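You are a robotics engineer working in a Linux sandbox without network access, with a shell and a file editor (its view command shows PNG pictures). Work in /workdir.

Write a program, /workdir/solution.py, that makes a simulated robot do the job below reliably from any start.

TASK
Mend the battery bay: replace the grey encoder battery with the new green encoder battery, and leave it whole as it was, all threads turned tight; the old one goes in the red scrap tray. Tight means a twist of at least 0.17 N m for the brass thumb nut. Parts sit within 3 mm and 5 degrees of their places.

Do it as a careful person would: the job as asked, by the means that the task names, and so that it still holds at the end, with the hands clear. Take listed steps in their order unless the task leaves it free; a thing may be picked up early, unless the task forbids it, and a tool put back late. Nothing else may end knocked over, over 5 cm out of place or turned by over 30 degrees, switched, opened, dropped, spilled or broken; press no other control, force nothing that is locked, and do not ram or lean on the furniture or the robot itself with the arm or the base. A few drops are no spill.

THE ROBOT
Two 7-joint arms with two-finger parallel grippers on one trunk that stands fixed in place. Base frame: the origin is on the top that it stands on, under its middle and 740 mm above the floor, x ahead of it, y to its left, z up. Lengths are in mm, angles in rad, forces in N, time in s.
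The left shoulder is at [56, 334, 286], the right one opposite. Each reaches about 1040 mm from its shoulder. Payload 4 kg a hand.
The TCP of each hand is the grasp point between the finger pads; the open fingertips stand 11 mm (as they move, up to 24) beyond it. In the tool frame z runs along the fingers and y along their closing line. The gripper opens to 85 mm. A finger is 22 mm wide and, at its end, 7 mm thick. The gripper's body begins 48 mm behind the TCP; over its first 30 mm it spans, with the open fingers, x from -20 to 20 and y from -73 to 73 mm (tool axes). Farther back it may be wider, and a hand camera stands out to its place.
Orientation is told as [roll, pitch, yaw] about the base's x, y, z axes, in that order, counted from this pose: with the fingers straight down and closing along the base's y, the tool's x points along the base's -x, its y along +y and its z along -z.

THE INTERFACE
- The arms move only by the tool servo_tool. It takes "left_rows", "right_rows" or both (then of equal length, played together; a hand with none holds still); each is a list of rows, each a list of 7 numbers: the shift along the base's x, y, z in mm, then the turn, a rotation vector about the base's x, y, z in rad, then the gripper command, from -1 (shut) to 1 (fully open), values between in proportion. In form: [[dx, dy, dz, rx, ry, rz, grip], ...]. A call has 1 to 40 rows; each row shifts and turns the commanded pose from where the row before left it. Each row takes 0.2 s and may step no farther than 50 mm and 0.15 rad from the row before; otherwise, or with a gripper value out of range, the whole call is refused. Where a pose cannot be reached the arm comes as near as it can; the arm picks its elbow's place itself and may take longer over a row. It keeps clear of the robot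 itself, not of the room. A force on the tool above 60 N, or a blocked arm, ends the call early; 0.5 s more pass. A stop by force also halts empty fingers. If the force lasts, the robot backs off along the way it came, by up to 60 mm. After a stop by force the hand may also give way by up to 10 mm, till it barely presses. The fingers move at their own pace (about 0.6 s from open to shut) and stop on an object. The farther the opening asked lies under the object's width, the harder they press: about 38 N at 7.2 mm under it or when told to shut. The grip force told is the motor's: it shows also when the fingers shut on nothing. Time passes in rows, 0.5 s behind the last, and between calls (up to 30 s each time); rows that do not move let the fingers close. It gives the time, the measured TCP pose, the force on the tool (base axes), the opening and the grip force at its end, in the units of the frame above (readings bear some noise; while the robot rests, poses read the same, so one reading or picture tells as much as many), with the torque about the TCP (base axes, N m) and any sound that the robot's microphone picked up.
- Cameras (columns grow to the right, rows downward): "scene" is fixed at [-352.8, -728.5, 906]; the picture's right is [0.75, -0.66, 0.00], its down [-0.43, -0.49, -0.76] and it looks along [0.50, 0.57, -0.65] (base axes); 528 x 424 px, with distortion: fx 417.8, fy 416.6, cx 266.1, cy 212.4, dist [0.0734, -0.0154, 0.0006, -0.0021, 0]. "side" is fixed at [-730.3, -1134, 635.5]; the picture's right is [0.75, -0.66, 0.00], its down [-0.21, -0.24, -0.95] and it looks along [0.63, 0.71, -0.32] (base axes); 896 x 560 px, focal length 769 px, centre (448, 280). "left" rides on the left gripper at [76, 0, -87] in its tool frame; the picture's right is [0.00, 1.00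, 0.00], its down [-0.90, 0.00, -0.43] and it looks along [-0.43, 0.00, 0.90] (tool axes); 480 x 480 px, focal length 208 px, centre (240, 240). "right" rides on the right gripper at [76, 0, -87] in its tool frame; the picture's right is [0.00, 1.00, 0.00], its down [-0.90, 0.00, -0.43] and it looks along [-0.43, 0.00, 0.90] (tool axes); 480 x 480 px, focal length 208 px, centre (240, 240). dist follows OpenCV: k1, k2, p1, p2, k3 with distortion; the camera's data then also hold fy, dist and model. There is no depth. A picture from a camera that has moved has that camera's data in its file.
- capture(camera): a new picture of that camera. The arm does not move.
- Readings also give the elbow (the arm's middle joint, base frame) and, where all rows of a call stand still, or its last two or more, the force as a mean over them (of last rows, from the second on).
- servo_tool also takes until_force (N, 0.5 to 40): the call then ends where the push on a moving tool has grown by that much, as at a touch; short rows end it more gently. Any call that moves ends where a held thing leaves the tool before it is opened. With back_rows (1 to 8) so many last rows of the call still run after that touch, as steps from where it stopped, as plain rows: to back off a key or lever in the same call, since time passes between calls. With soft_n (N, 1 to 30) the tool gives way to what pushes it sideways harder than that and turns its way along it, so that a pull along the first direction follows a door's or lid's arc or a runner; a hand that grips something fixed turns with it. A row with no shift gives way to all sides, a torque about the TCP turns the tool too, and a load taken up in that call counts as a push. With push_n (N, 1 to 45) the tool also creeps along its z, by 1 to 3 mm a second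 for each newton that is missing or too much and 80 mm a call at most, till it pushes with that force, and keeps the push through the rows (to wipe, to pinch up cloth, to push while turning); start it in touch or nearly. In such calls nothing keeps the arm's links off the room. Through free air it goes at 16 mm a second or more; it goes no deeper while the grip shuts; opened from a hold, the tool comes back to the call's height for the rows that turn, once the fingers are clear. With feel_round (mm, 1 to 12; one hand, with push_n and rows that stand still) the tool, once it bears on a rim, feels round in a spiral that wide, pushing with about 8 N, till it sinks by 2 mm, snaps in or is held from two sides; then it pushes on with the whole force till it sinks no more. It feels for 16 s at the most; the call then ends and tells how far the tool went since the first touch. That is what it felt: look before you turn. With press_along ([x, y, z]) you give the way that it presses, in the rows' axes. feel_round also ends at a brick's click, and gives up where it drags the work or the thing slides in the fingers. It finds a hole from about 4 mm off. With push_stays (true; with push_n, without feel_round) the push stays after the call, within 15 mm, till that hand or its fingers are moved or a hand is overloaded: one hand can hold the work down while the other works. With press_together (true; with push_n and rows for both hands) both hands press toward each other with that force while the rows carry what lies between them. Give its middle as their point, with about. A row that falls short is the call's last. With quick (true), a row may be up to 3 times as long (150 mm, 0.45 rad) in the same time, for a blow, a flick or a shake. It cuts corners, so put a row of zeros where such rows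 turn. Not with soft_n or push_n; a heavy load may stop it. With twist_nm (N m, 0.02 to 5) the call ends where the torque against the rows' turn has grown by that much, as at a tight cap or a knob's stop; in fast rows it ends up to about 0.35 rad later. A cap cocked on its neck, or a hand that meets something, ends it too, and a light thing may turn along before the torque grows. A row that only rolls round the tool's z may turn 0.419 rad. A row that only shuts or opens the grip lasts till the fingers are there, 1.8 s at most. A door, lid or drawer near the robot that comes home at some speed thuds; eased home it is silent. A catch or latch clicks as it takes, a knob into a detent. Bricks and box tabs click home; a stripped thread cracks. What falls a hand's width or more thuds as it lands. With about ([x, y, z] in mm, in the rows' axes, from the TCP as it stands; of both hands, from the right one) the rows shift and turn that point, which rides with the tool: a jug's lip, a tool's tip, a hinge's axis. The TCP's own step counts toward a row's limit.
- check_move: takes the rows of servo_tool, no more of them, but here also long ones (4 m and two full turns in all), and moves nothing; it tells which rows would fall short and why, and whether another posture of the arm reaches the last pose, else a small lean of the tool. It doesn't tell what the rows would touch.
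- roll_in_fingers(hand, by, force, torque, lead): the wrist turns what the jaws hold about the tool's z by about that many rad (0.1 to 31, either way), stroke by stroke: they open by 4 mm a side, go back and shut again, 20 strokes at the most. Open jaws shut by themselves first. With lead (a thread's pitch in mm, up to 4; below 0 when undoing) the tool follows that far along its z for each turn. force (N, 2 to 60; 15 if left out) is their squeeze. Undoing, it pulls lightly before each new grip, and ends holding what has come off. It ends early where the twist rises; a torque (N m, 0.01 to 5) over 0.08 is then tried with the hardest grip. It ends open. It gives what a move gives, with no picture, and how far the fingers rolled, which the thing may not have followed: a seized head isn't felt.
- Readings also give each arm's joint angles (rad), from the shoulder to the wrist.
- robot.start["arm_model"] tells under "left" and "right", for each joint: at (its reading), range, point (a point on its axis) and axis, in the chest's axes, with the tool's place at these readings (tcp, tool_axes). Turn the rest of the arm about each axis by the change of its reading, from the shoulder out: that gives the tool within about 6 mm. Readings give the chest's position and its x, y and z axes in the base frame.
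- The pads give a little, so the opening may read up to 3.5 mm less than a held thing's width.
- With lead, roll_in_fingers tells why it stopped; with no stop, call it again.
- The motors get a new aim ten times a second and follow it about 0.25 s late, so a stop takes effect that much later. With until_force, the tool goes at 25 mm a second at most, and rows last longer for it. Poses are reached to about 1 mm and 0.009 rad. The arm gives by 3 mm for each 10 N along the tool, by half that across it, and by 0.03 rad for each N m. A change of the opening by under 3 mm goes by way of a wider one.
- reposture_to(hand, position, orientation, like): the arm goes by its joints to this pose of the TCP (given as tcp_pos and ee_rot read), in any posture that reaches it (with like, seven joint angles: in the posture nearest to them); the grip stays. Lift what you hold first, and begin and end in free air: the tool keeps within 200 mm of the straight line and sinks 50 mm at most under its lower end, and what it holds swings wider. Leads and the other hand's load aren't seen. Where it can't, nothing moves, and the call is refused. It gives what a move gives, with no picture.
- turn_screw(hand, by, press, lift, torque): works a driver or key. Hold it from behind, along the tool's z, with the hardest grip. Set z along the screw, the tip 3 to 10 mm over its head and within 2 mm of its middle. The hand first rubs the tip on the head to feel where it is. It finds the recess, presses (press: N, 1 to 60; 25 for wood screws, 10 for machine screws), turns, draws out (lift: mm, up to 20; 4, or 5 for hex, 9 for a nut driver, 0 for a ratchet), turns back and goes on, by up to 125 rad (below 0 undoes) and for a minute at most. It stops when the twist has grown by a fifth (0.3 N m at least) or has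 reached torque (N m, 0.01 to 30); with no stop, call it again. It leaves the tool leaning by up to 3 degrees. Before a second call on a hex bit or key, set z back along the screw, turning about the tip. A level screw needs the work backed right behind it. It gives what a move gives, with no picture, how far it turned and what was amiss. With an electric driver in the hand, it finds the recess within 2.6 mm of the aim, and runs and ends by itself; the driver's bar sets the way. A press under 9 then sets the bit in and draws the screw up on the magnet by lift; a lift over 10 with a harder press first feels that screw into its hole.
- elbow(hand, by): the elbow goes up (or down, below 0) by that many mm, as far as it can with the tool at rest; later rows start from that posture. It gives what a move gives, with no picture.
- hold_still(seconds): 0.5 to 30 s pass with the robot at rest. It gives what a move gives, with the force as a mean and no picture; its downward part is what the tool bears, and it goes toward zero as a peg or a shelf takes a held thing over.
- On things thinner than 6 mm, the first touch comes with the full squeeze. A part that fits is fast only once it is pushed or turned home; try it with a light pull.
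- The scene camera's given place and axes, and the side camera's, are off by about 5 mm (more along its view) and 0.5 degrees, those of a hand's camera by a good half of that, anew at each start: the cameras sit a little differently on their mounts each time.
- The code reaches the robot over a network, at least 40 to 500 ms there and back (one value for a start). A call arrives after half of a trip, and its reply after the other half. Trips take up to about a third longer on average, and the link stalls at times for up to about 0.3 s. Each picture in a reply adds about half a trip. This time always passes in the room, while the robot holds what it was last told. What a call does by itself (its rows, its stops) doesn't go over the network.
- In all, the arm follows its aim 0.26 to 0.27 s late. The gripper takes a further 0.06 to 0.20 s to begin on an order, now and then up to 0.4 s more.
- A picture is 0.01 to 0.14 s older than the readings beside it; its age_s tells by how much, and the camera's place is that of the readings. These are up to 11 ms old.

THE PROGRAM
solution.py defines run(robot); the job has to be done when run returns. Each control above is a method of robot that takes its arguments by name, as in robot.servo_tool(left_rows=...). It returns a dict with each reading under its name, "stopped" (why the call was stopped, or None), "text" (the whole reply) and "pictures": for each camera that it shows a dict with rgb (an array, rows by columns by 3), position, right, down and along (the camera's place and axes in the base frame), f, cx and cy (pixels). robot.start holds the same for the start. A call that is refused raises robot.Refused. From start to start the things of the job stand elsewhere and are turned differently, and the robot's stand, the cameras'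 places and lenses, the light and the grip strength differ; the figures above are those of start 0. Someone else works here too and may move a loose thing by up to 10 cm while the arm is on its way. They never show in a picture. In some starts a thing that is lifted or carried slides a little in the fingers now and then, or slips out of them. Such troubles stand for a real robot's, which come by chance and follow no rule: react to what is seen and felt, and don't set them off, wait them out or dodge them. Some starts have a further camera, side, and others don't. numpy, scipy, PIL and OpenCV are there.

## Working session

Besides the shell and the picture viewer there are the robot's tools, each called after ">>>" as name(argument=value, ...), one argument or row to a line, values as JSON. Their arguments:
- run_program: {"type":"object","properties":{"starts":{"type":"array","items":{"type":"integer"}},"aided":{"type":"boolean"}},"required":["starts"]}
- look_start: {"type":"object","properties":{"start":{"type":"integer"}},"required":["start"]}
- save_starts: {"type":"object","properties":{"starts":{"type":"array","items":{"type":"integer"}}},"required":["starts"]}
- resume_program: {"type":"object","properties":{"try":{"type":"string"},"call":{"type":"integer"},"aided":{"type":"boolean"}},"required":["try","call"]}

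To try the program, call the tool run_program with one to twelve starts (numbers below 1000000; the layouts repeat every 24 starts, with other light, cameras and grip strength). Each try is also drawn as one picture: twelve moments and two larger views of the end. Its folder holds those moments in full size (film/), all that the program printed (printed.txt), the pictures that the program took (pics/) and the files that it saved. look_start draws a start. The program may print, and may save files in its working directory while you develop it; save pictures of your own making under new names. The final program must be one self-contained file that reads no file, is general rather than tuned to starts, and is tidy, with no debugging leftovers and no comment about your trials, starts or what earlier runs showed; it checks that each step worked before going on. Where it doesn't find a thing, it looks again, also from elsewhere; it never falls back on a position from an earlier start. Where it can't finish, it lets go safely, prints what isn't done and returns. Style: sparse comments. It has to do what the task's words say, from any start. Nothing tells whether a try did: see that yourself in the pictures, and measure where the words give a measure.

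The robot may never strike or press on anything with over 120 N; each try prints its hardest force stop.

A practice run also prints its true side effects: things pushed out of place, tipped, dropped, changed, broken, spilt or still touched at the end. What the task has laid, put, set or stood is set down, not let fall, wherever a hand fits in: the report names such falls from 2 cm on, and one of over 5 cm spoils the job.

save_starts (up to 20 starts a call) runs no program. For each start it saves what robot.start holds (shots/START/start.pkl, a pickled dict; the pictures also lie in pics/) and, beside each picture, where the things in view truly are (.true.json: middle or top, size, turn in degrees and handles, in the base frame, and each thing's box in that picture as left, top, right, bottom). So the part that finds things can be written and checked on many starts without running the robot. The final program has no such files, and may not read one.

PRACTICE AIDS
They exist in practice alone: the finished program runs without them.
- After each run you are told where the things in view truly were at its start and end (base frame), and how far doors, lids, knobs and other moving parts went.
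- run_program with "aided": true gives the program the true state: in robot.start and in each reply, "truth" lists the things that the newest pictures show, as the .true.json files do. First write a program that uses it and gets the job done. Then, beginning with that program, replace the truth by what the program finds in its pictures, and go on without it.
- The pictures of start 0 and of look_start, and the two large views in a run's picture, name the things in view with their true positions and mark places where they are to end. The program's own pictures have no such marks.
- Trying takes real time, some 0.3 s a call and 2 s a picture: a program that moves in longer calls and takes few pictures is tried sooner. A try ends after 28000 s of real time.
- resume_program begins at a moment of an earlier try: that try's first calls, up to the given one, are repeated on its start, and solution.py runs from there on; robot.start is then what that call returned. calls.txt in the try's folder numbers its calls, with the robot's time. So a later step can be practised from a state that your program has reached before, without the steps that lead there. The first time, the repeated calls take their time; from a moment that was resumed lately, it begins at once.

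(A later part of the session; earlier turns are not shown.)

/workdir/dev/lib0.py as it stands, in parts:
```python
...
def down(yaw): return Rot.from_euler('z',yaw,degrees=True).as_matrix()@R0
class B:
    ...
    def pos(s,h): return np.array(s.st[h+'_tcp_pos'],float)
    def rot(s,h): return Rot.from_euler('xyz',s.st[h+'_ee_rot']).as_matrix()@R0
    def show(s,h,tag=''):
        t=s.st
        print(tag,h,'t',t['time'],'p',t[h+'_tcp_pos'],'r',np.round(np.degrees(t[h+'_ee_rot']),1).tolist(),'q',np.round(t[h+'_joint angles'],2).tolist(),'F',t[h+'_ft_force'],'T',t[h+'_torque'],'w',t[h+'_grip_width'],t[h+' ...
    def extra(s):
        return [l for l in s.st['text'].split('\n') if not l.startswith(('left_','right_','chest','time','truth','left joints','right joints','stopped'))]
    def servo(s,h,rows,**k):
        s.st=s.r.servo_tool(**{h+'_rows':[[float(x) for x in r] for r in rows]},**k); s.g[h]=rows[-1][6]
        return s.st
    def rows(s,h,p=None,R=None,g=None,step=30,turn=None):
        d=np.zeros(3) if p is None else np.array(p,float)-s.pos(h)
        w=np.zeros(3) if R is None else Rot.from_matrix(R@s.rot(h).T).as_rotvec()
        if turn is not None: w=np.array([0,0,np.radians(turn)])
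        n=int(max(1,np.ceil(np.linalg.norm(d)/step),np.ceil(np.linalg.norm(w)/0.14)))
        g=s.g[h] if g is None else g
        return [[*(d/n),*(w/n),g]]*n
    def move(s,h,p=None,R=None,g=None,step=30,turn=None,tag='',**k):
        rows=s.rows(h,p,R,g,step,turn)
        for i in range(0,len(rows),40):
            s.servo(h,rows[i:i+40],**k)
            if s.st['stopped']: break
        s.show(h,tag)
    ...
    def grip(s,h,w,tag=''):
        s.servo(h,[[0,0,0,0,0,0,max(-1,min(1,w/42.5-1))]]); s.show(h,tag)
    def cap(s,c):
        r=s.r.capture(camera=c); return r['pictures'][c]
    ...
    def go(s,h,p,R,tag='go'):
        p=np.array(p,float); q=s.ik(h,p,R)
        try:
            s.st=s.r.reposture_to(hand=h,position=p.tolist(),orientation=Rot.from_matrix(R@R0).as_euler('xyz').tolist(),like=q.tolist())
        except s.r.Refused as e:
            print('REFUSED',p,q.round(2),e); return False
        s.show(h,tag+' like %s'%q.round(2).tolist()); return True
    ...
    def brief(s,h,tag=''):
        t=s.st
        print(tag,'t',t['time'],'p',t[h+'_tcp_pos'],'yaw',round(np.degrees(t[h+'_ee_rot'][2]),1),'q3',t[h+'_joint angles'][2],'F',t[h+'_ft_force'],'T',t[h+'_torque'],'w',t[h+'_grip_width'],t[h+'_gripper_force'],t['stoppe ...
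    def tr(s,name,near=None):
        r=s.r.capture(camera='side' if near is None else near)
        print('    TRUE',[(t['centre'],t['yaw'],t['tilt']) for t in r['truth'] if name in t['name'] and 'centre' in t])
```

View /tmp/m.png

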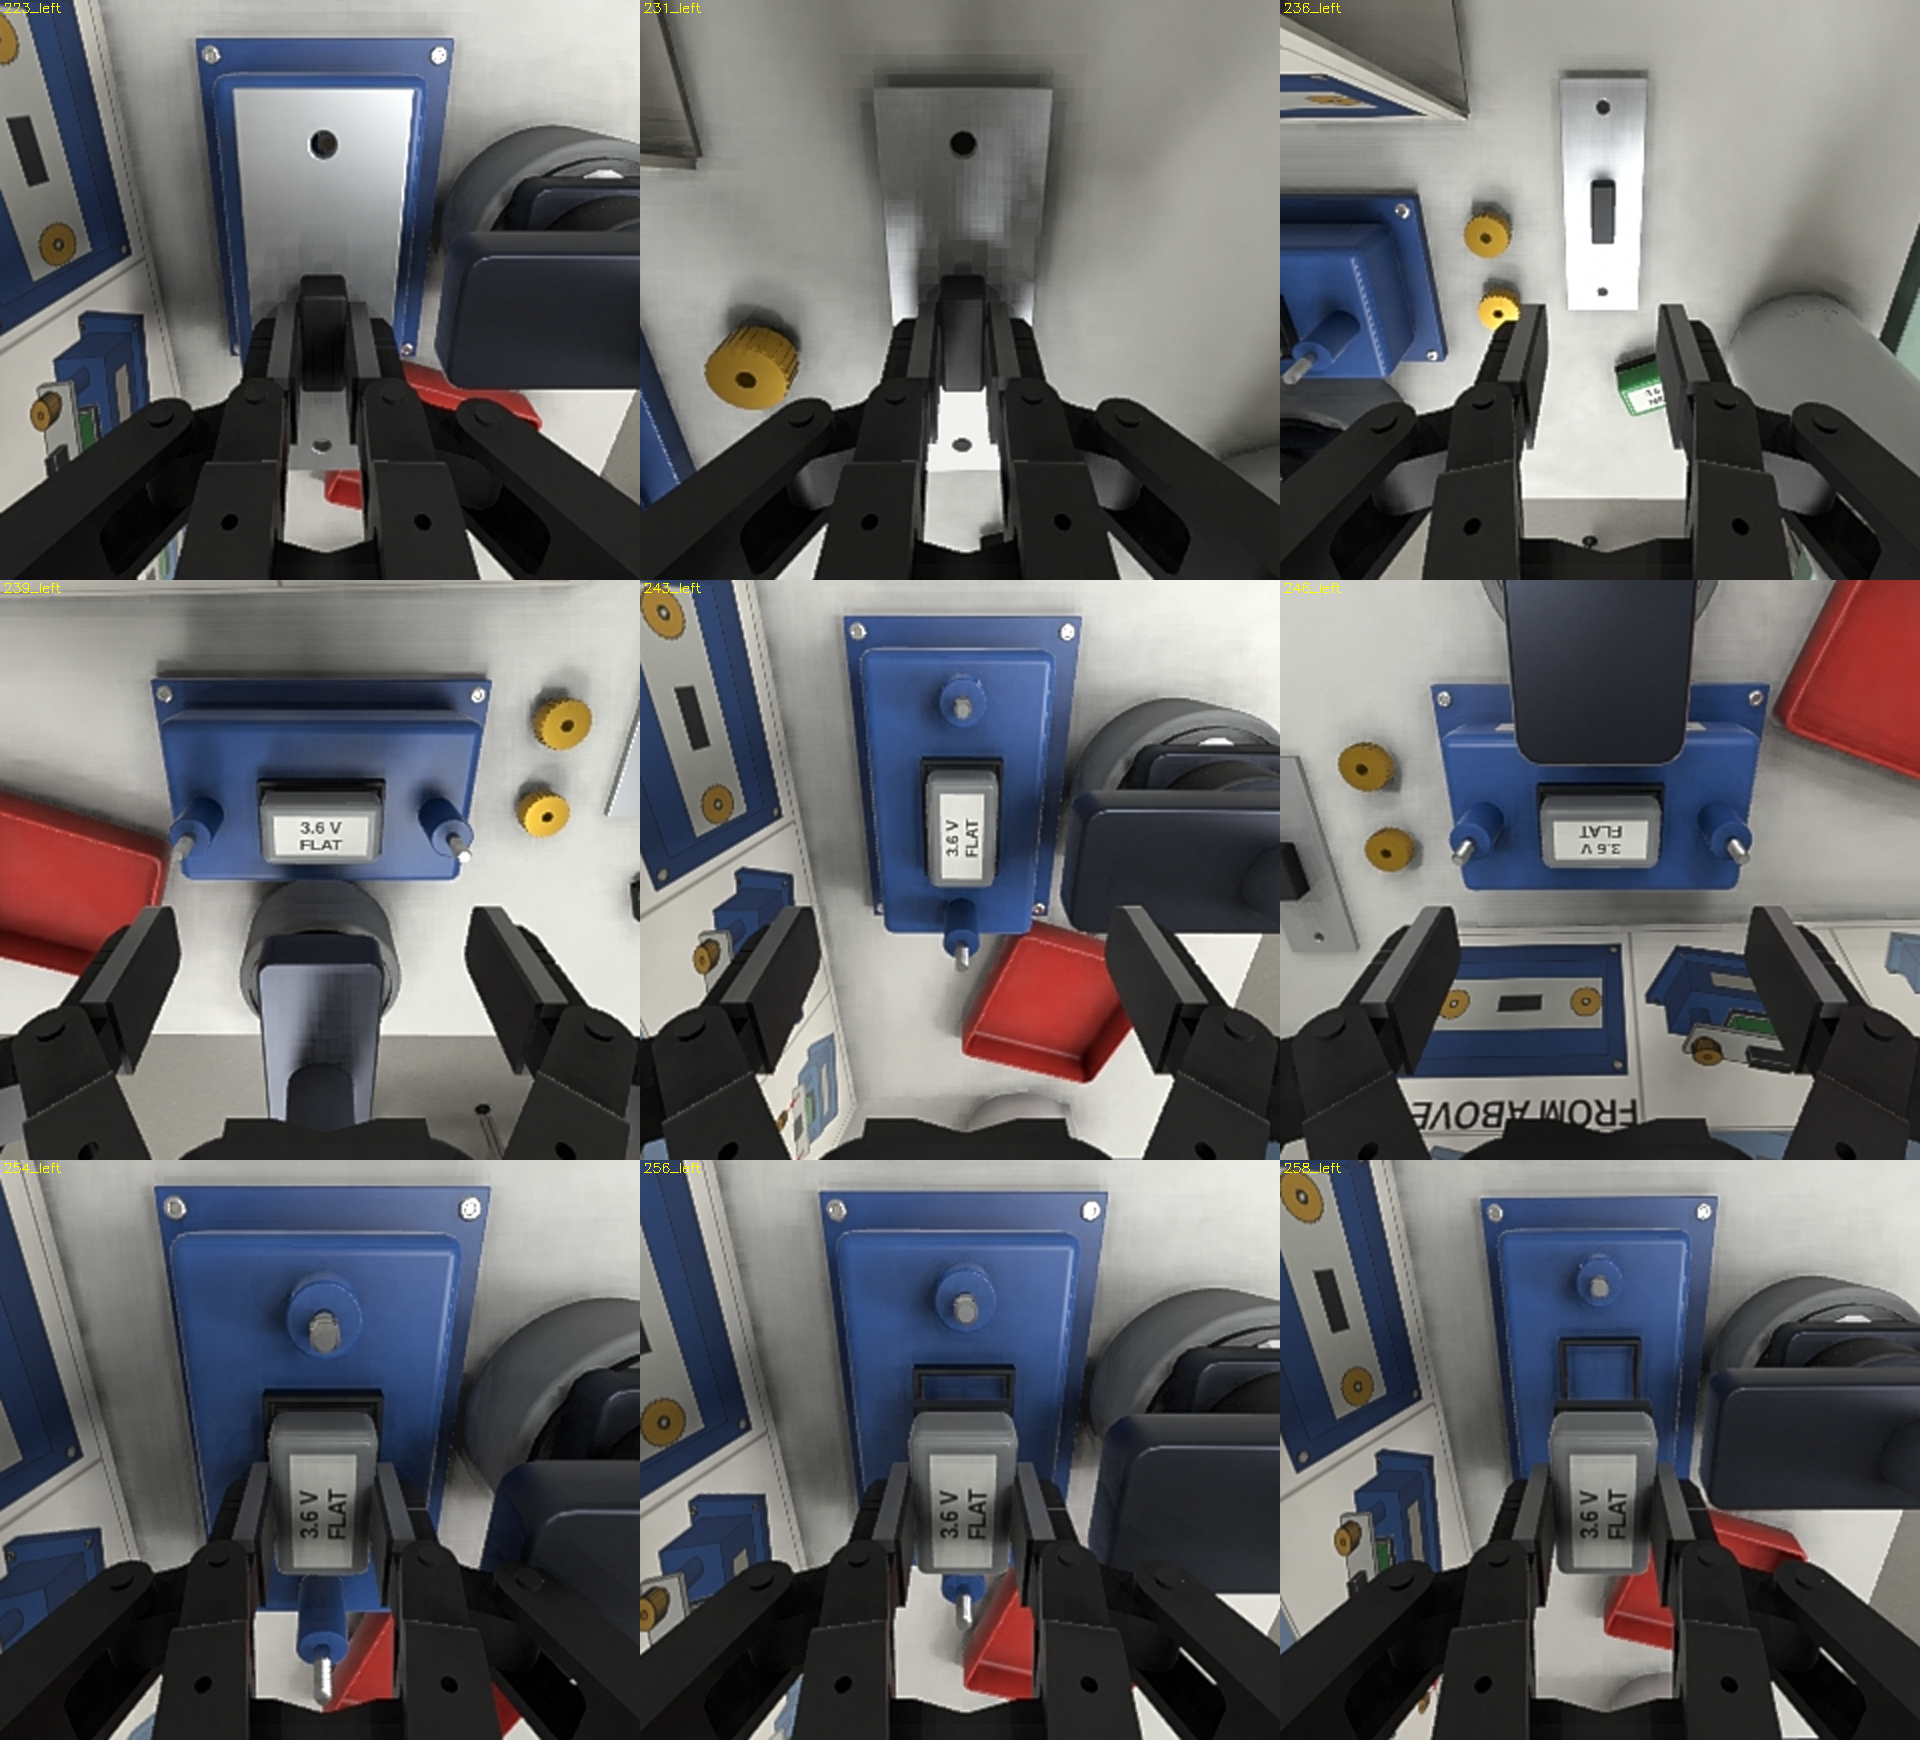

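```bash
cd /workdir/dev; tail -1 ../runs/008_start0/calls.txt; python3 - <<'E'
s=open('lib0.py').read()
s=s.replace("t['stopped'] or ''","(t['stopped'] or '')[:70]")
s+='''    def settle(s,h,p,R,n=4,tol=0.3,verbose=False):
        for i in range(n):
            if np.linalg.norm(np.array(p)-s.pos(h))<tol: break
            s.servo(h,s.rows(h,p,R,step=15))
            if verbose: print('     settle',np.round(s.pos(h)-p,1),np.round(np.degrees(s.st[h+'_ee_rot']),2))
G=lambda w:w/42.5-1
'''
open('lib0.py','w').write(s)
E
cat > e6.py <<'E'
def run(robot):
    b=B.__new__(B); b.r=robot; b.st=robot.hold_still(seconds=0.5); b.g={'left':G(15),'right':1}; h='left'
    b.show=b.brief
    for d in ([0.3,0,0],[0.3,0,0],[0,0,0],[-0.6,0,0],[0,1,0],[0,-1,0],[0,0,2],[0,0,-2],[0,0,-5],[0,0,5],[0,0,-10],[0,0,10],[0,0,-30],[0,0,30]):
        p=b.pos(h); b.servo(h,[[*d,0,0,0,b.g[h]]]); print(d,np.round(b.pos(h)-p-d,1))
    for off in ([0,0],[1.2,0],[0,1.2],[2.2,0],[0,-2.2]):
        P=np.array([115+off[0],0.1+off[1],93.])
        b.settle(h,P,down(90),verbose=off==[0,0])
        b.servo(h,[[0,0,-1,0,0,0,b.g[h]]]*11,until_force=3); b.show(h,'off %s'%off)
        for i in range(6):
            b.servo(h,[[0,0,-1.5,0,0,0,b.g[h]]]+[[0,0,0,0,0,0,b.g[h]]]*2)
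            if off==[0,0] or i==5 or b.extra(): b.show(h,'   push')
        b.move(h,[*b.pos(h)[:2],108],step=3,tag='   pull')
    b.settle(h,[115,0.1,93],down(90))
    b.servo(h,[[0,0,-1,0,0,0,b.g[h]]]*11,until_force=3)
    b.servo(h,[[0,0,0,0,0,0,b.g[h]]]*8,push_n=25); b.show(h,'push_n')
    b.grip(h,44); b.tr('grey',h); b.move(h,[115,0,150]); b.cap(h)
    b.move(h,[166,-196,150],down(180),g=G(32)); b.move(h,[166,-196,70],down(180)); b.cap(h)
    b.settle(h,[166,-196.4,31],down(180)); b.grip(h,0); b.tr('cover',h)
    b.move(h,[166,-196,150]); b.move(h,[130,-100,150],down(90));  b.move(h,[115,0,150],down(90)); b.cap(h)
    for off in ([0,0],[1.2,0],[0,1.2],[0,-1.2],[2.2,0],[0,-2.2],[0,3.2]):
        P=np.array([115+off[0],off[1],128.])
        b.settle(h,P,down(90))
        b.servo(h,[[0,0,-1.5,0,0,0,b.g[h]]]*17,until_force=4); b.show(h,'cover off %s'%off)
        if off==[0,3.2]:
            b.servo(h,[[0,0,0,0,0,0,b.g[h]]]*3,push_n=8,feel_round=4); b.show(h,'feel'); b.tr('cover',h)
        b.servo(h,b.rows(h,[*b.pos(h)[:2],128],step=5))
    b.settle(h,[115,0,128],down(90)); b.cap(h)
    b.servo(h,[[0,0,-1.5,0,0,0,b.g[h]]]*17,until_force=4); b.show(h,'cover')
    b.grip(h,32); b.move(h,[115,0,150]); b.tr('cover',h)
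    b.move(h,[100,-130,150],down(90),g=G(40)); b.move(h,[100,-130,60],down(90)); b.cap(h)
    b.settle(h,[100,-130.3,27],down(90)); b.grip(h,19); b.tr('thumb',h)
    b.move(h,[100,-130,150]); b.move(h,[115,56,150],down(90)); b.cap(h)
    for off in ([0,0],[1,0],[0,1],[0,-1],[2,0],[0,-2],[3,0]):
        P=np.array([115+off[0],56+off[1],126.])
        b.settle(h,P,down(90))
        b.servo(h,[[0,0,-1,0,0,0,b.g[h]]]*16,until_force=3); b.show(h,'nut off %s'%off)
        b.servo(h,b.rows(h,[*b.pos(h)[:2],126],step=5))
    b.tr('thumb',h)
E
cat lib0.py e6.py > ../solution.py; python3 -m py_compile ../solution.py
```

```text
217 419.8 s capture
```

>>> resume_program(
  try="008_start0",
  call=217,
  aided=true,
)

```text
start 0: the program ran to its end; ended at 675 s after 203 calls; force stops 0; side effects: eb nut0 is still touched; picture: runs/009_start0/film.png
truly, at the start (base frame, mm): battery cover middle [115.0, 0.0, 87.0], turned -90.0 degrees; green encoder battery middle [43.0, -235.0, 13.0], turned -67.0 degrees; brass thumb nut middle [115.0, 56.0, 90.0], turned -90.0 degrees; brass thumb nut middle [115.0, -56.0, 90.0], turned -90.0 degrees; grey encoder battery middle [115.0, 0.0, 63.0], turned -90.0 degrees; gripper leaflet middle [214.0, -690.0, 133.0], turned -90.0 degrees; carton leaflet middle [234.0, 910.0, 133.0], turned -90.0 degrees; red tape gun middle [-86.0, 644.0, 29.0], turned 10.0 degrees
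truly, at the end (base frame, mm): battery cover middle [115.0, 1.0, 87.0], turned -90.0 degrees; green encoder battery middle [43.0, -235.0, 13.0], turned -67.0 degrees; brass thumb nut middle [118.0, 56.0, 107.0], turned 5.0 degrees; brass thumb nut middle [151.0, -128.0, 8.0], turned -68.0 degrees; grey encoder battery middle [115.0, 0.0, 63.0], turned -90.0 degrees; red scrap tray top [44.0, 165.0, 4.0], turned -109.0 degrees; battery leaflet middle [266.0, 88.0, 128.0], turned -89.0 degrees; scrap tray middle [44.0, 165.0, 13.0], turned -109.0 degrees; gripper leaflet middle [214.0, -690.0, 133.0], turned -90.0 degrees
 -12.1]']
    TRUE [([114.0, 1.0, 92.0], -90.0, 0)]
cover t 610.8 p [115.0, 0.4, 108.0] yaw 90.3 q3 -0.11 F [-0.3, -0.5, -0.6] T [0.0, -0.03, -0.06] w 14.0 37.7 stopped in row 16 (left hand): the force on the tool changed by as muc 
 t 611.9 p [114.9, 0.4, 107.9] yaw 90.3 q3 -0.11 F [-0.7, 0.0, -0.2] T [0.01, -0.01, 0.0] w 32.1 0.2  
 t 613.0 p [114.7, 0.2, 150.2] yaw 90.3 q3 -0.129 F [0.0, -0.1, 0.4] T [-0.01, 0.0, 0.01] w 32.1 0.2  
    TRUE [([115.0, 1.0, 87.0], -90.0, 0)]
 t 615.1 p [100.2, -130.2, 149.9] yaw 89.9 q3 -0.129 F [0.6, 0.4, -0.2] T [-0.02, 0.02, -0.03] w 40.0 0.1  
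 t 616.6 p [99.7, -129.6, 58.8] yaw 89.9 q3 -0.096 F [-0.2, 0.5, 0.8] T [0.01, 0.0, 0.01] w 40.0 0.2  
 t 622.9 p [99.9, -130.4, 27.2] yaw 90.2 q3 -0.087 F [-0.2, -0.1, -0.4] T [-0.04, -0.02, 0.02] w 24.9 22.1  
    TRUE [([100.0, -130.0, 8.0], 4.0, 1), ([151.0, -128.0, 8.0], -68.0, 0)]
 t 625.0 p [99.2, -128.9, 149.8] yaw 90.2 q3 -0.127 F [0.9, 0.5, -0.8] T [0.04, -0.01, 0.0] w 24.9 22.5  
 t 627.1 p [114.6, 53.6, 149.7] yaw 90.2 q3 -0.166 F [-0.1, 0.4, -0.3] T [0.03, -0.04, 0.01] w 24.9 22.1  
nut off [0, 0] t 634.7 p [115.2, 56.4, 115.2] yaw 90.2 q3 -0.115 F [0.0, -1.2, 0.6] T [-0.01, -0.04, 0.0] w 24.9 22.2 stopped in row 13 (left hand): the force on the tool changed by as muc 
nut off [1, 0] t 641.9 p [116.3, 56.0, 121.7] yaw 89.7 q3 -0.124 F [-0.1, 0.5, -0.2] T [0.02, -0.04, 0.01] w 24.9 22.3 stopped in row 7 (left hand): the force on the tool changed by as much 
nut off [0, 1] t 648.7 p [116.2, 58.1, 121.6] yaw 89.7 q3 -0.124 F [0.8, -0.1, -0.3] T [-0.01, 0.04, 0.0] w 24.9 22.1 stopped in row 7 (left hand): the force on the tool changed by as much 
nut off [0, -1] t 652.9 p [114.9, 54.5, 121.6] yaw 90.2 q3 -0.129 F [0.0, 0.5, -0.5] T [0.01, 0.04, -0.04] w 24.9 21.4 stopped in row 8 (left hand): the force on the tool changed by as much 
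nut off [2, 0] t 659.6 p [118.1, 56.2, 121.7] yaw 90.3 q3 -0.129 F [-0.5, -0.1, 0.5] T [0.02, 0.0, -0.02] w 24.9 21.9 stopped in row 6 (left hand): the force on the tool changed by as much 
nut off [0, -2] t 666.4 p [115.1, 54.9, 121.7] yaw 90.2 q3 -0.138 F [-0.4, 0.2, 0.5] T [0.01, -0.02, 0.02] w 24.9 21.8 stopped in row 6 (left hand): the force on the tool changed by as much 
nut off [3, 0] t 673.2 p [118.2, 56.4, 121.6] yaw 89.7 q3 -0.134 F [-0.3, 0.1, -0.3] T [-0.04, 0.01, 0.03] w 24.9 22.0 stopped in row 7 (left hand): the force on the tool changed by as much 
    TRUE [([118.0, 56.0, 107.0], 5.0, 0), ([151.0, -128.0, 8.0], -68.0, 0)]
```

```bash
cd /workdir; cat runs/009*/printed.txt | sed 's/stopped in row/row/; s/(left hand): the force.*by as/F/' | cut -c1-230 | head -66
```

```text
[0.3, 0, 0] [-0.3  0.   0. ]
[0.3, 0, 0] [ 0.5 -0.5 -1.4]
[0, 0, 0] [-0.1  0.   0.2]
[-0.6, 0, 0] [-0.4  0.8  0.7]
[0, 1, 0] [ 0.1 -1.1  0. ]
[0, -1, 0] [-0.6  0.  -0.1]
[0, 0, 2] [ 0.   0.1 -0.4]
[0, 0, -2] [0.7 0.9 0.9]
[0, 0, -5] [-0.1 -0.5 -0.4]
[0, 0, 5] [ 0.4 -0.8 -0.2]
[0, 0, -10] [0.1 0.6 0.1]
[0, 0, 10] [ 0.   0.2 -0.2]
[0, 0, -30] [ 0.9  0.8 -0.9]
[0, 0, 30] [-1.  -0.9  0.5]
     settle [0.5 0.3 0.1] [ 0.11 -0.11 90.13]
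     settle [-0.3 -0.3  0.3] [ 0.11 -0.11 90.13]
     settle [-0.5  0.   0. ] [-0.29  0.23 90.13]
     settle [-0.2 -0.3  0. ] [ 6.000e-02 -1.100e-01  8.961e+01]
off [0, 0] t 441.5 p [115.2, 0.5, 85.5] yaw 89.6 q3 -0.003 F [-0.9, -0.2, 1.5] T [-0.03, -0.02, 0.0] w 30.0 37.5 row 10 F muc 
   push t 442.8 p [115.2, 0.4, 85.3] yaw 89.6 q3 -0.003 F [0.3, -0.4, 3.0] T [-0.04, 0.01, -0.01] w 30.0 38.0  
   push t 444.1 p [115.0, 0.1, 84.3] yaw 89.6 q3 -0.003 F [-0.8, 1.1, 5.7] T [-0.04, -0.01, 0.0] w 30.0 38.0  ['heard: snap']
   push t 445.5 p [115.0, 0.1, 84.3] yaw 89.6 q3 -0.003 F [-0.4, 0.9, 10.5] T [-0.02, 0.01, 0.03] w 30.0 38.0  
   push t 446.8 p [115.0, 0.1, 84.3] yaw 89.6 q3 -0.003 F [0.5, 2.3, 13.4] T [0.03, -0.03, 0.04] w 30.0 37.6  
   push t 448.2 p [115.0, 0.1, 84.3] yaw 89.6 q3 -0.003 F [-0.6, 3.1, 18.2] T [0.06, -0.03, -0.03] w 30.0 38.2  
   push t 449.5 p [115.0, 0.1, 84.3] yaw 89.6 q3 -0.003 F [-1.4, 4.4, 20.5] T [0.04, 0.01, 0.05] w 30.0 37.9  
   pull t 451.8 p [114.9, 0.8, 100.7] yaw 89.6 q3 -0.009 F [0.3, -0.5, -0.7] T [-0.01, -0.01, -0.03] w 30.0 37.8  ['heard: pop']
off [1.2, 0] t 457.3 p [116.9, 0.6, 90.5] yaw 89.7 q3 -0.012 F [-3.0, 1.0, 0.5] T [0.05, 0.06, 0.05] w 30.0 38.4 row 5 F much 
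   push t 465.4 p [115.2, 0.2, 84.1] yaw 89.9 q3 -0.01 F [-5.9, 1.7, 6.5] T [-0.02, 0.05, 0.12] w 30.0 37.6  ['heard: snap']
   pull t 467.8 p [117.0, 0.5, 106.1] yaw 89.8 q3 -0.012 F [-0.1, 0.2, -0.1] T [0.01, -0.02, 0.01] w 30.0 38.0  ['heard: pop']
off [0, 1.2] t 473.6 p [114.9, 0.8, 88.9] yaw 90.3 q3 -0.019 F [0.8, -1.3, -1.5] T [-0.02, 0.02, -0.03] w 30.0 38.4 row 7 F much 
   push t 478.9 p [115.0, 0.3, 84.2] yaw 90.2 q3 -0.014 F [0.9, -4.9, -2.1] T [0.23, 0.05, -0.02] w 30.0 37.7  ['heard: snap']
   push t 481.6 p [115.0, 0.3, 84.2] yaw 90.1 q3 -0.016 F [1.7, -2.5, 10.6] T [0.15, 0.06, -0.04] w 30.0 38.1  
   pull t 483.9 p [114.2, 1.8, 103.9] yaw 90.2 q3 -0.019 F [-0.4, 0.0, -0.2] T [-0.01, 0.0, 0.02] w 30.0 37.9  ['heard: pop']
off [2.2, 0] t 489.4 p [118.0, 0.0, 91.4] yaw 90.0 q3 -0.021 F [-0.7, 0.5, 1.2] T [-0.01, -0.05, 0.0] w 30.0 37.9 row 5 F much 
   push t 497.4 p [117.8, -1.5, 90.5] yaw 90.1 q3 -0.012 F [-1.8, 2.8, 21.7] T [0.09, -0.28, 0.04] w 30.0 37.6  
   pull t 499.3 p [118.1, 0.9, 100.2] yaw 90.0 q3 -0.026 F [0.3, -0.6, 0.6] T [0.0, 0.01, 0.03] w 30.0 38.1  
off [0, -2.2] t 504.8 p [115.8, -2.0, 90.9] yaw 90.0 q3 -0.026 F [-0.2, 0.9, 0.6] T [-0.03, 0.01, 0.02] w 30.0 37.5 row 5 F much 
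   push t 512.8 p [115.0, -0.2, 83.9] yaw 90.0 q3 -0.026 F [-0.1, 5.8, 7.8] T [0.0, 0.01, 0.01] w 30.0 38.2  ['heard: snap']
   pull t 515.4 p [115.3, -3.1, 106.4] yaw 90.0 q3 -0.033 F [0.0, 0.3, 0.2] T [-0.04, 0.02, 0.0] w 30.0 37.9  ['heard: pop']
push_n t 524.4 p [114.8, 0.2, 84.1] yaw 90.1 q3 -0.035 F [0.8, 3.5, 24.3] T [0.24, 0.05, 0.01] w 30.0 37.8  
 t 526.2 p [114.8, 0.3, 84.0] yaw 90.1 q3 -0.037 F [-0.1, -0.1, -0.5] T [0.02, 0.01, 0.01] w 43.7 0.0  
    TRUE [([115.0, 0.0, 63.0], -90.0, 0)]
 t 527.9 p [114.1, -0.3, 140.1] yaw 90.0 q3 -0.052 F [0.3, -0.5, 0.2] T [0.01, -0.02, 0.01] w 43.7 0.1  
 t 531.3 p [165.1, -193.8, 150.1] yaw -179.9 q3 0.351 F [0.3, 0.4, 0.1] T [0.0, 0.04, -0.02] w 31.8 0.1  
 t 532.6 p [167.2, -198.0, 70.4] yaw 179.9 q3 0.312 F [-0.5, -0.1, 0.3] T [0.02, 0.01, 0.02] w 31.8 0.1  
 t 538.4 p [165.8, -196.2, 30.9] yaw -179.6 q3 0.293 F [-0.2, -0.2, 0.4] T [-0.02, -0.03, 0.02] w 14.0 38.1  
    TRUE [([166.0, -196.0, 10.0], 0.0, 0)]
 t 540.2 p [164.4, -194.3, 150.7] yaw -179.6 q3 0.361 F [0.3, 0.6, -1.7] T [0.01, 0.0, 0.02] w 14.0 37.8  
 t 543.4 p [131.3, -101.5, 148.9] yaw 90.1 q3 -0.047 F [1.1, 0.8, -0.9] T [0.0, -0.02, 0.0] w 14.0 37.8  
 t 544.9 p [115.0, -0.1, 150.2] yaw 89.7 q3 -0.075 F [1.0, 0.1, -0.7] T [0.01, 0.0, 0.0] w 14.0 37.7  
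cover off [0, 0] t 553.2 p [115.1, -0.3, 107.9] yaw 90.2 q3 -0.07 F [0.2, 0.3, -0.1] T [-0.07, 0.03, 0.0] w 14.0 37.5 row 16 F muc 
cover off [1.2, 0] t 561.8 p [115.9, 0.2, 113.0] yaw 89.8 q3 -0.087 F [-0.7, -1.0, 0.5] T [0.04, 0.01, 0.05] w 14.0 37.2 row 12 F muc 
cover off [0, 1.2] t 569.0 p [114.5, 0.5, 120.1] yaw 89.7 q3 -0.087 F [0.6, -1.5, -0.3] T [-0.07, 0.01, -0.01] w 14.0 37.9 row 7 F much 
cover off [0, -1.2] t 576.9 p [114.9, -0.9, 112.7] yaw 89.7 q3 -0.089 F [-0.3, 0.0, -1.0] T [0.04, -0.03, -0.02] w 14.0 37.9 row 11 F muc 
cover off [2.2, 0] t 583.7 p [117.4, -1.1, 125.2] yaw 90.3 q3 -0.094 F [-0.4, 0.2, 0.4] T [-0.05, 0.0, 0.04] w 14.0 37.8 row 4 F much 
cover off [0, -2.2] t 590.0 p [115.2, -1.7, 125.0] yaw 89.7 q3 -0.103 F [-0.2, -0.3, 0.5] T [0.04, 0.01, 0.04] w 14.0 37.9 row 4 F much 
cover off [0, 3.2] t 596.2 p [115.6, 2.8, 125.9] yaw 89.8 q3 -0.106 F [0.4, 0.5, 0.3] T [0.03, -0.02, 0.02] w 14.0 37.6 row 5 F much 
feel t 601.0 p [114.1, 0.6, 113.0] yaw 89.8 q3 -0.101 F [-0.8, -0.3, 0.6] T [0.01, -0.01, -0.01] w 14.0 37.5 row 3 (left hand): it sank and bears again, or is held from ['the left tool went since the first touch: [-1.3, -1.3, -12.
    TRUE [([114.0, 1.0, 92.0], -90.0, 0)]
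cover t 610.8 p [115.0, 0.4, 108.0] yaw 90.3 q3 -0.11 F [-0.3, -0.5, -0.6] T [0.0, -0.03, -0.06] w 14.0 37.7 row 16 F muc 
 t 611.9 p [114.9, 0.4, 107.9] yaw 90.3 q3 -0.11 F [-0.7, 0.0, -0.2] T [0.01, -0.01, 0.0] w 32.1 0.2  
 t 613.0 p [114.7, 0.2, 150.2] yaw 90.3 q3 -0.129 F [0.0, -0.1, 0.4] T [-0.01, 0.0, 0.01] w 32.1 0.2  
    TRUE [([115.0, 1.0, 87.0], -90.0, 0)]
 t 615.1 p [100.2, -130.2, 149.9] yaw 89.9 q3 -0.129 F [0.6, 0.4, -0.2] T [-0.02, 0.02, -0.03] w 40.0 0.1  
 t 616.6 p [99.7, -129.6, 58.8] yaw 89.9 q3 -0.096 F [-0.2, 0.5, 0.8] T [0.01, 0.0, 0.01] w 40.0 0.2  
 t 622.9 p [99.9, -130.4, 27.2] yaw 90.2 q3 -0.087 F [-0.2, -0.1, -0.4] T [-0.04, -0.02, 0.02] w 24.9 22.1  
```

```bash
cd /workdir/dev; tail -1 ../runs/009_start0/calls.txt; 
cat > e7.py <<'E'
def tz(b,h):
    b.st=b.r.hold_still(seconds=1.0); return b.st[h+'_torque'][2]
def run(robot):
    b=B.__new__(B); b.r=robot; b.st=robot.hold_still(seconds=0.5); b.g={'left':G(19),'right':1}; h='left'
    b.show=b.brief
    Z=lambda:[0,0,0,0,0,0,b.g[h]]
    print('noise',[tz(b,h) for i in range(6)])
    b.move(h,[115,56,128],turn=90)
    for off in ([2,0],[0,-2.5],[1.2,1.2]):
        b.settle(h,[115+off[0],56+off[1],125],down(180),n=2)
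        b.servo(h,[[0,0,-1,0,0,0,b.g[h]]]*16,until_force=3); b.show(h,'nut off %s'%off)
        b.servo(h,[Z()]*3,push_n=6,feel_round=4); b.show(h,'feel'); b.tr('thumb',h)
        if off[0]!=1.2: b.servo(h,b.rows(h,[*b.pos(h)[:2],128],step=4))
    a=np.pi;n=16
    for i in range(16):
        t0=b.st['time']
        b.servo(h,[[0,0,0,0,0,-a/n,G(19)]]*n,twist_nm=0.12,**({'push_n':4} if i<3 else {})); b.brief(h,'turned %.2f'%((i+1)/2))
        if i<3:
            b.tr('thumb',h)
        if b.st['stopped']: print(b.st['stopped']); break
        b.servo(h,[[0,0,0,0,0,0,G(34)]]+[[0,0,0,0,0,a/n,G(34)]]*n)
        b.servo(h,b.rows(h,[115,56,115-.5*(i+1)],down(180)))
        b.servo(h,[[0,0,0,0,0,0,G(19)]])
    b.tr('thumb',h)
    b.grip(h,34); b.move(h,[115,56,109],turn=180-np.degrees(b.st[h+'_ee_rot'][2])%360); b.grip(h,10)
    for i in range(40):
        b.servo(h,[[0,0,0,0,0,-0.03,b.g[h]]]*(1 if i<20 else 3)+[Z()]*2); print(i,round(np.degrees(b.st[h+'_ee_rot'][2]),1),b.st[h+'_torque'][2],b.st[h+'_grip_width'],b.extra() or '',end=' | ')
        if b.extra(): break
    b.tr('thumb',h)
    b.grip(h,34); b.tr('thumb',h)
E
cat lib0.py e7.py > ../solution.py; python3 -m py_compile ../solution.py
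```

```text
420 674.4 s capture
```

>>> resume_program(
  try="009_start0",
  call=420,
  aided=true,
)

```text
start 0: the program ran to its end; ended at 928 s after 124 calls; force stops 0; side effects: none; picture: runs/010_start0/film.png
truly, at the start (base frame, mm): battery cover middle [115.0, 0.0, 87.0], turned -90.0 degrees; green encoder battery middle [43.0, -235.0, 13.0], turned -67.0 degrees; brass thumb nut middle [115.0, 56.0, 90.0], turned -90.0 degrees; brass thumb nut middle [115.0, -56.0, 90.0], turned -90.0 degrees; grey encoder battery middle [115.0, 0.0, 63.0], turned -90.0 degrees; gripper leaflet middle [214.0, -690.0, 133.0], turned -90.0 degrees; carton leaflet middle [234.0, 910.0, 133.0], turned -90.0 degrees; red tape gun middle [-86.0, 644.0, 29.0], turned 10.0 degrees
truly, at the end (base frame, mm): battery cover middle [115.0, 1.0, 87.0], turned -90.0 degrees; green encoder battery middle [43.0, -235.0, 13.0], turned -67.0 degrees; brass thumb nut middle [115.0, 56.0, 90.0], turned 59.0 degrees; brass thumb nut middle [151.0, -128.0, 8.0], turned -68.0 degrees; grey encoder battery middle [115.0, 0.0, 63.0], turned -90.0 degrees; red scrap tray top [44.0, 165.0, 4.0], turned -109.0 degrees; battery leaflet middle [266.0, 88.0, 128.0], turned -89.0 degrees; scrap tray middle [44.0, 165.0, 13.0], turned -109.0 degrees; gripper leaflet middle [214.0, -690.0, 133.0], turned -90.0 degrees
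ed 3.50 t 794.5 p [114.6, 56.1, 110.8] yaw -0.9 q3 -0.829 F [-4.1, -0.5, -0.9] T [0.03, 0.0, 0.04] w 23.2 18.3  
turned 4.00 t 805.5 p [114.2, 56.1, 111.2] yaw -0.4 q3 -0.827 F [-4.1, 0.1, -0.7] T [-0.18, 0.08, 0.02] w 23.1 18.9  
turned 4.50 t 816.5 p [114.9, 56.1, 110.3] yaw -0.3 q3 -0.829 F [1.4, -2.1, 0.5] T [-0.01, 0.0, 0.04] w 23.5 18.3  
turned 5.00 t 826.9 p [115.7, 55.9, 110.5] yaw 0.0 q3 -0.82 F [2.0, -0.9, 0.1] T [0.05, 0.01, -0.01] w 23.2 17.9  
turned 5.50 t 837.6 p [115.6, 55.9, 109.6] yaw -0.3 q3 -0.817 F [1.5, 2.9, 0.2] T [-0.04, 0.04, 0.07] w 23.0 18.4  
turned 6.00 t 848.5 p [115.8, 56.0, 109.3] yaw -0.3 q3 -0.819 F [1.0, 2.4, 0.5] T [-0.04, -0.01, 0.04] w 23.3 18.0  
turned 6.50 t 856.8 p [115.2, 56.0, 108.6] yaw 157.3 q3 -0.096 F [-0.9, 0.9, 0.7] T [-0.01, -0.01, -0.1] w 23.5 18.2 stopped in row 3 (left hand): the torque grew by the amount asked; the 
stopped in row 3 (left hand): the torque grew by the amount asked; the commanded pose is now the measured one
    TRUE [([115.0, 56.0, 90.0], 90.0, 0), ([151.0, -128.0, 8.0], -68.0, 0)]
 t 858.7 p [115.3, 56.0, 108.6] yaw 157.5 q3 -0.094 F [0.5, -0.7, 0.4] T [0.01, 0.01, 0.0] w 34.3 0.1  
 t 860.0 p [115.0, 55.9, 108.3] yaw 180.0 q3 0.005 F [-0.2, -0.4, -0.3] T [0.01, 0.02, 0.02] w 34.3 0.0  
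 t 861.2 p [115.1, 56.1, 108.3] yaw -179.9 q3 0.005 F [0.0, 0.1, 0.2] T [0.09, 0.05, 0.06] w 24.8 37.7  
0 178.4 0.08 24.8  | 1 176.8 0.15 24.8  | 2 175.0 0.09 24.8  | 3 173.5 0.11 24.8  | 4 171.7 0.14 24.8  | 5 170.1 0.27 24.8  | 6 168.1 0.12 24.8  | 7 166.9 0.2 24.8  | 8 164.7 0.14 24.8  | 9 163.2 0.19 24.8  | 10 161.2 0.11 24.8  | 11 159.6 0.15 24.8  | 12 158.0 0.1 24.1  | 13 155.9 0.02 24.1  | 14 154.4 0.07 23.9  | 15 152.7 -0.01 23.9  | 16 150.9 -0.01 23.8  | 17 149.0 -0.03 23.8  | 18 147.3 0.1 23.2  | 19 146.0 0.07 23.2  | 20 140.9 0.2 23.2  | 21 135.8 0.22 23.2  | 22 130.9 0.35 23.2  | 23 125.9 0.63 23.4  | 24 120.6 0.47 24.1  | 25 115.3 0.23 24.6  | 26 109.9 0.21 24.7  | 27 104.8 0.18 24.7  | 28 99.5 0.19 24.7  | 29 94.3 -0.06 24.4  | 30 88.6 -0.04 23.8  | 31 84.0 -0.06 23.3  | 32 79.5 0.54 23.6  | 33 74.0 0.42 24.0  | 34 69.0 0.3 24.5  | 35 63.5 0.29 24.6  | 36 58.1 0.2 24.6  | 37 53.0 0.16 24.6  | 38 47.7 0.04 24.3  | 39 42.6 -0.01 24.4  |     TRUE [([115.0, 56.0, 90.0], 59.0, 0), ([151.0, -128.0, 8.0], -68.0, 0)]
 t 927.7 p [114.9, 55.9, 105.3] yaw 42.5 q3 -0.628 F [0.0, -1.1, 0.6] T [0.02, -0.02, 0.0] w 33.5 0.0  
    TRUE [([115.0, 56.0, 90.0], 59.0, 0), ([151.0, -128.0, 8.0], -68.0, 0)]
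```

```bash
cd /workdir; cat runs/010*/printed.txt | sed 's/stopped in row/row/; s/(left hand): the force.*by as/F/' | cut -c1-260 | head -24
```

```text
noise [-0.03, 0.0, 0.0, -0.04, 0.03, -0.03]
 t 689.1 p [115.7, 55.8, 127.7] yaw -180.0 q3 0.182 F [0.6, 0.0, -1.1] T [0.01, 0.0, 0.0] w 24.8 21.9  
nut off [2, 0] t 692.7 p [116.9, 55.9, 121.4] yaw 179.9 q3 0.176 F [0.5, 0.1, 1.0] T [-0.01, 0.0, 0.01] w 24.8 21.2 row 5 F much 
feel t 697.9 p [114.3, 56.2, 115.7] yaw 179.9 q3 0.169 F [0.2, -0.4, -0.1] T [0.01, 0.01, 0.0] w 24.8 21.9 row 3 (left hand): it sank and bears again, or is held from ['the left tool went since the first touch: [-2.6, 0.3, -5.9]']
    TRUE [([115.0, 56.0, 96.0], 95.0, 0), ([151.0, -128.0, 8.0], -68.0, 0)]
nut off [0, -2.5] t 703.7 p [115.6, 53.6, 122.0] yaw 179.9 q3 0.166 F [-0.3, 0.8, 0.5] T [-0.01, -0.01, 0.02] w 24.8 21.6 row 6 F much 
feel t 709.3 p [114.6, 56.1, 116.0] yaw 179.9 q3 0.161 F [0.5, -0.9, -0.2] T [0.02, -0.03, -0.01] w 24.8 22.4 row 3 (left hand): it sank and bears again, or is held from ['the left tool went since the first touch: [-1.0, 2.4, -6.1]']
    TRUE [([115.0, 56.0, 96.0], 96.0, 0), ([151.0, -128.0, 8.0], -68.0, 0)]
nut off [1.2, 1.2] t 714.9 p [116.4, 57.1, 122.1] yaw 180.0 q3 0.166 F [0.3, 0.4, 0.1] T [0.05, 0.01, 0.01] w 24.8 21.6 row 6 F much 
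feel t 719.9 p [114.2, 56.2, 116.3] yaw 180.0 q3 0.159 F [0.0, -1.3, 0.7] T [-0.02, 0.0, 0.01] w 24.8 21.5 row 3 (left hand): it sank and bears again, or is held from ['the left tool went since the first touch: [-2.3, -1.1, -5.9]']
    TRUE [([115.0, 56.0, 96.0], 98.0, 0), ([151.0, -128.0, 8.0], -68.0, 0)]
turned 0.50 t 725.6 p [114.0, 56.0, 115.5] yaw -0.1 q3 -0.702 F [0.4, -0.1, 3.0] T [0.0, 0.0, 0.03] w 23.2 17.2  
    TRUE [([115.0, 56.0, 96.0], -68.0, 0), ([151.0, -128.0, 8.0], -68.0, 0)]
turned 1.00 t 737.6 p [114.8, 56.0, 113.8] yaw -0.3 q3 -0.773 F [-1.5, 0.0, 6.2] T [0.08, 0.01, -0.02] w 23.0 18.9  
    TRUE [([115.0, 56.0, 95.0], 112.0, 0), ([151.0, -128.0, 8.0], -68.0, 0)]
turned 1.50 t 750.1 p [115.5, 56.0, 113.0] yaw -0.2 q3 -0.827 F [1.6, 3.2, 4.3] T [0.06, 0.03, 0.03] w 23.1 17.9  
    TRUE [([115.0, 56.0, 95.0], -68.0, 0), ([151.0, -128.0, 8.0], -68.0, 0)]
turned 2.00 t 762.2 p [114.8, 56.0, 113.1] yaw -0.3 q3 -0.812 F [0.5, -0.5, -3.4] T [-0.01, -0.01, -0.03] w 23.1 18.1  
turned 2.50 t 773.5 p [114.8, 56.0, 112.5] yaw 0.0 q3 -0.822 F [2.1, 2.4, -0.1] T [0.04, -0.03, 0.06] w 23.6 18.6  
turned 3.00 t 784.2 p [114.5, 55.9, 112.3] yaw -0.3 q3 -0.82 F [-2.0, -1.7, 0.2] T [0.02, -0.03, 0.01] w 23.3 18.1  
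turned 3.50 t 794.5 p [114.6, 56.1, 110.8] yaw -0.9 q3 -0.829 F [-4.1, -0.5, -0.9] T [0.03, 0.0, 0.04] w 23.2 18.3  
turned 4.00 t 805.5 p [114.2, 56.1, 111.2] yaw -0.4 q3 -0.827 F [-4.1, 0.1, -0.7] T [-0.18, 0.08, 0.02] w 23.1 18.9  
turned 4.50 t 816.5 p [114.9, 56.1, 110.3] yaw -0.3 q3 -0.829 F [1.4, -2.1, 0.5] T [-0.01, 0.0, 0.04] w 23.5 18.3  
turned 5.00 t 826.9 p [115.7, 55.9, 110.5] yaw 0.0 q3 -0.82 F [2.0, -0.9, 0.1] T [0.05, 0.01, -0.01] w 23.2 17.9  
```

```bash
cd /workdir/dev; 
cat > e8.py <<'E'
import pickle
def run(robot):
    b=B(robot); h='left'; b.show=lambda *a:(b.brief(*a) if b.st['stopped'] or b.extra() else None)
    T={t['name']:t for t in robot.start['truth']}
    bx=T['battery cover']['centre'][0]; D=[]
    def cap(h,tag):
        r=robot.capture(camera=h); p=r['pictures'][h]
        for t in r['truth']: T[t['name']]=t
        D.append(dict(tag=tag,hand=h,pic=p,tcp=b.pos(h),R=b.rot(h),w=b.st[h+'_grip_width'],truth=r['truth']))
        if len(D)==1: print([k for k in r if k!='truth'])
    p=b.pos(h); b.move(h,[min(p[0]-30,260),p[1],400])
    if p[1]>400: b.go(h,[215,330,420],down(-90))
    b.go(h,[165,120,340],down(180)); cap(h,'s1')
    b.move(h,[150,-90,280],down(180)); cap(h,'s2')
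    b.move(h,[bx,0,160],down(180)); cap(h,'c180')
    b.go(h,[bx,-30,150],down(90)); cap(h,'c90')
    b.move(h,[bx+10,0,150],down(0)); cap(h,'c0')
    b.move(h,[bx,56,128],down(0),g=G(45)); cap(h,'n0')
    b.move(h,[bx,-56,128],down(0)); cap(h,'n1')
    b.move(h,[bx,-56,150],down(90),g=1)
    g=T['green encoder battery']['centre']
    b.move(h,[max(g[0],100),max(g[1]+50,-140),150],down(90)); cap(h,'g')
    print(T['green encoder battery']['centre'],g,T.get('battery leaflet',{}).get('centre'),T.get('battery leaflet',{}).get('yaw'))
    pickle.dump(D,open('data.pkl','wb'))
E
cat lib0.py e8.py > ../solution.py; python3 -m py_compile ../solution.py
```

```text
(no output)
```

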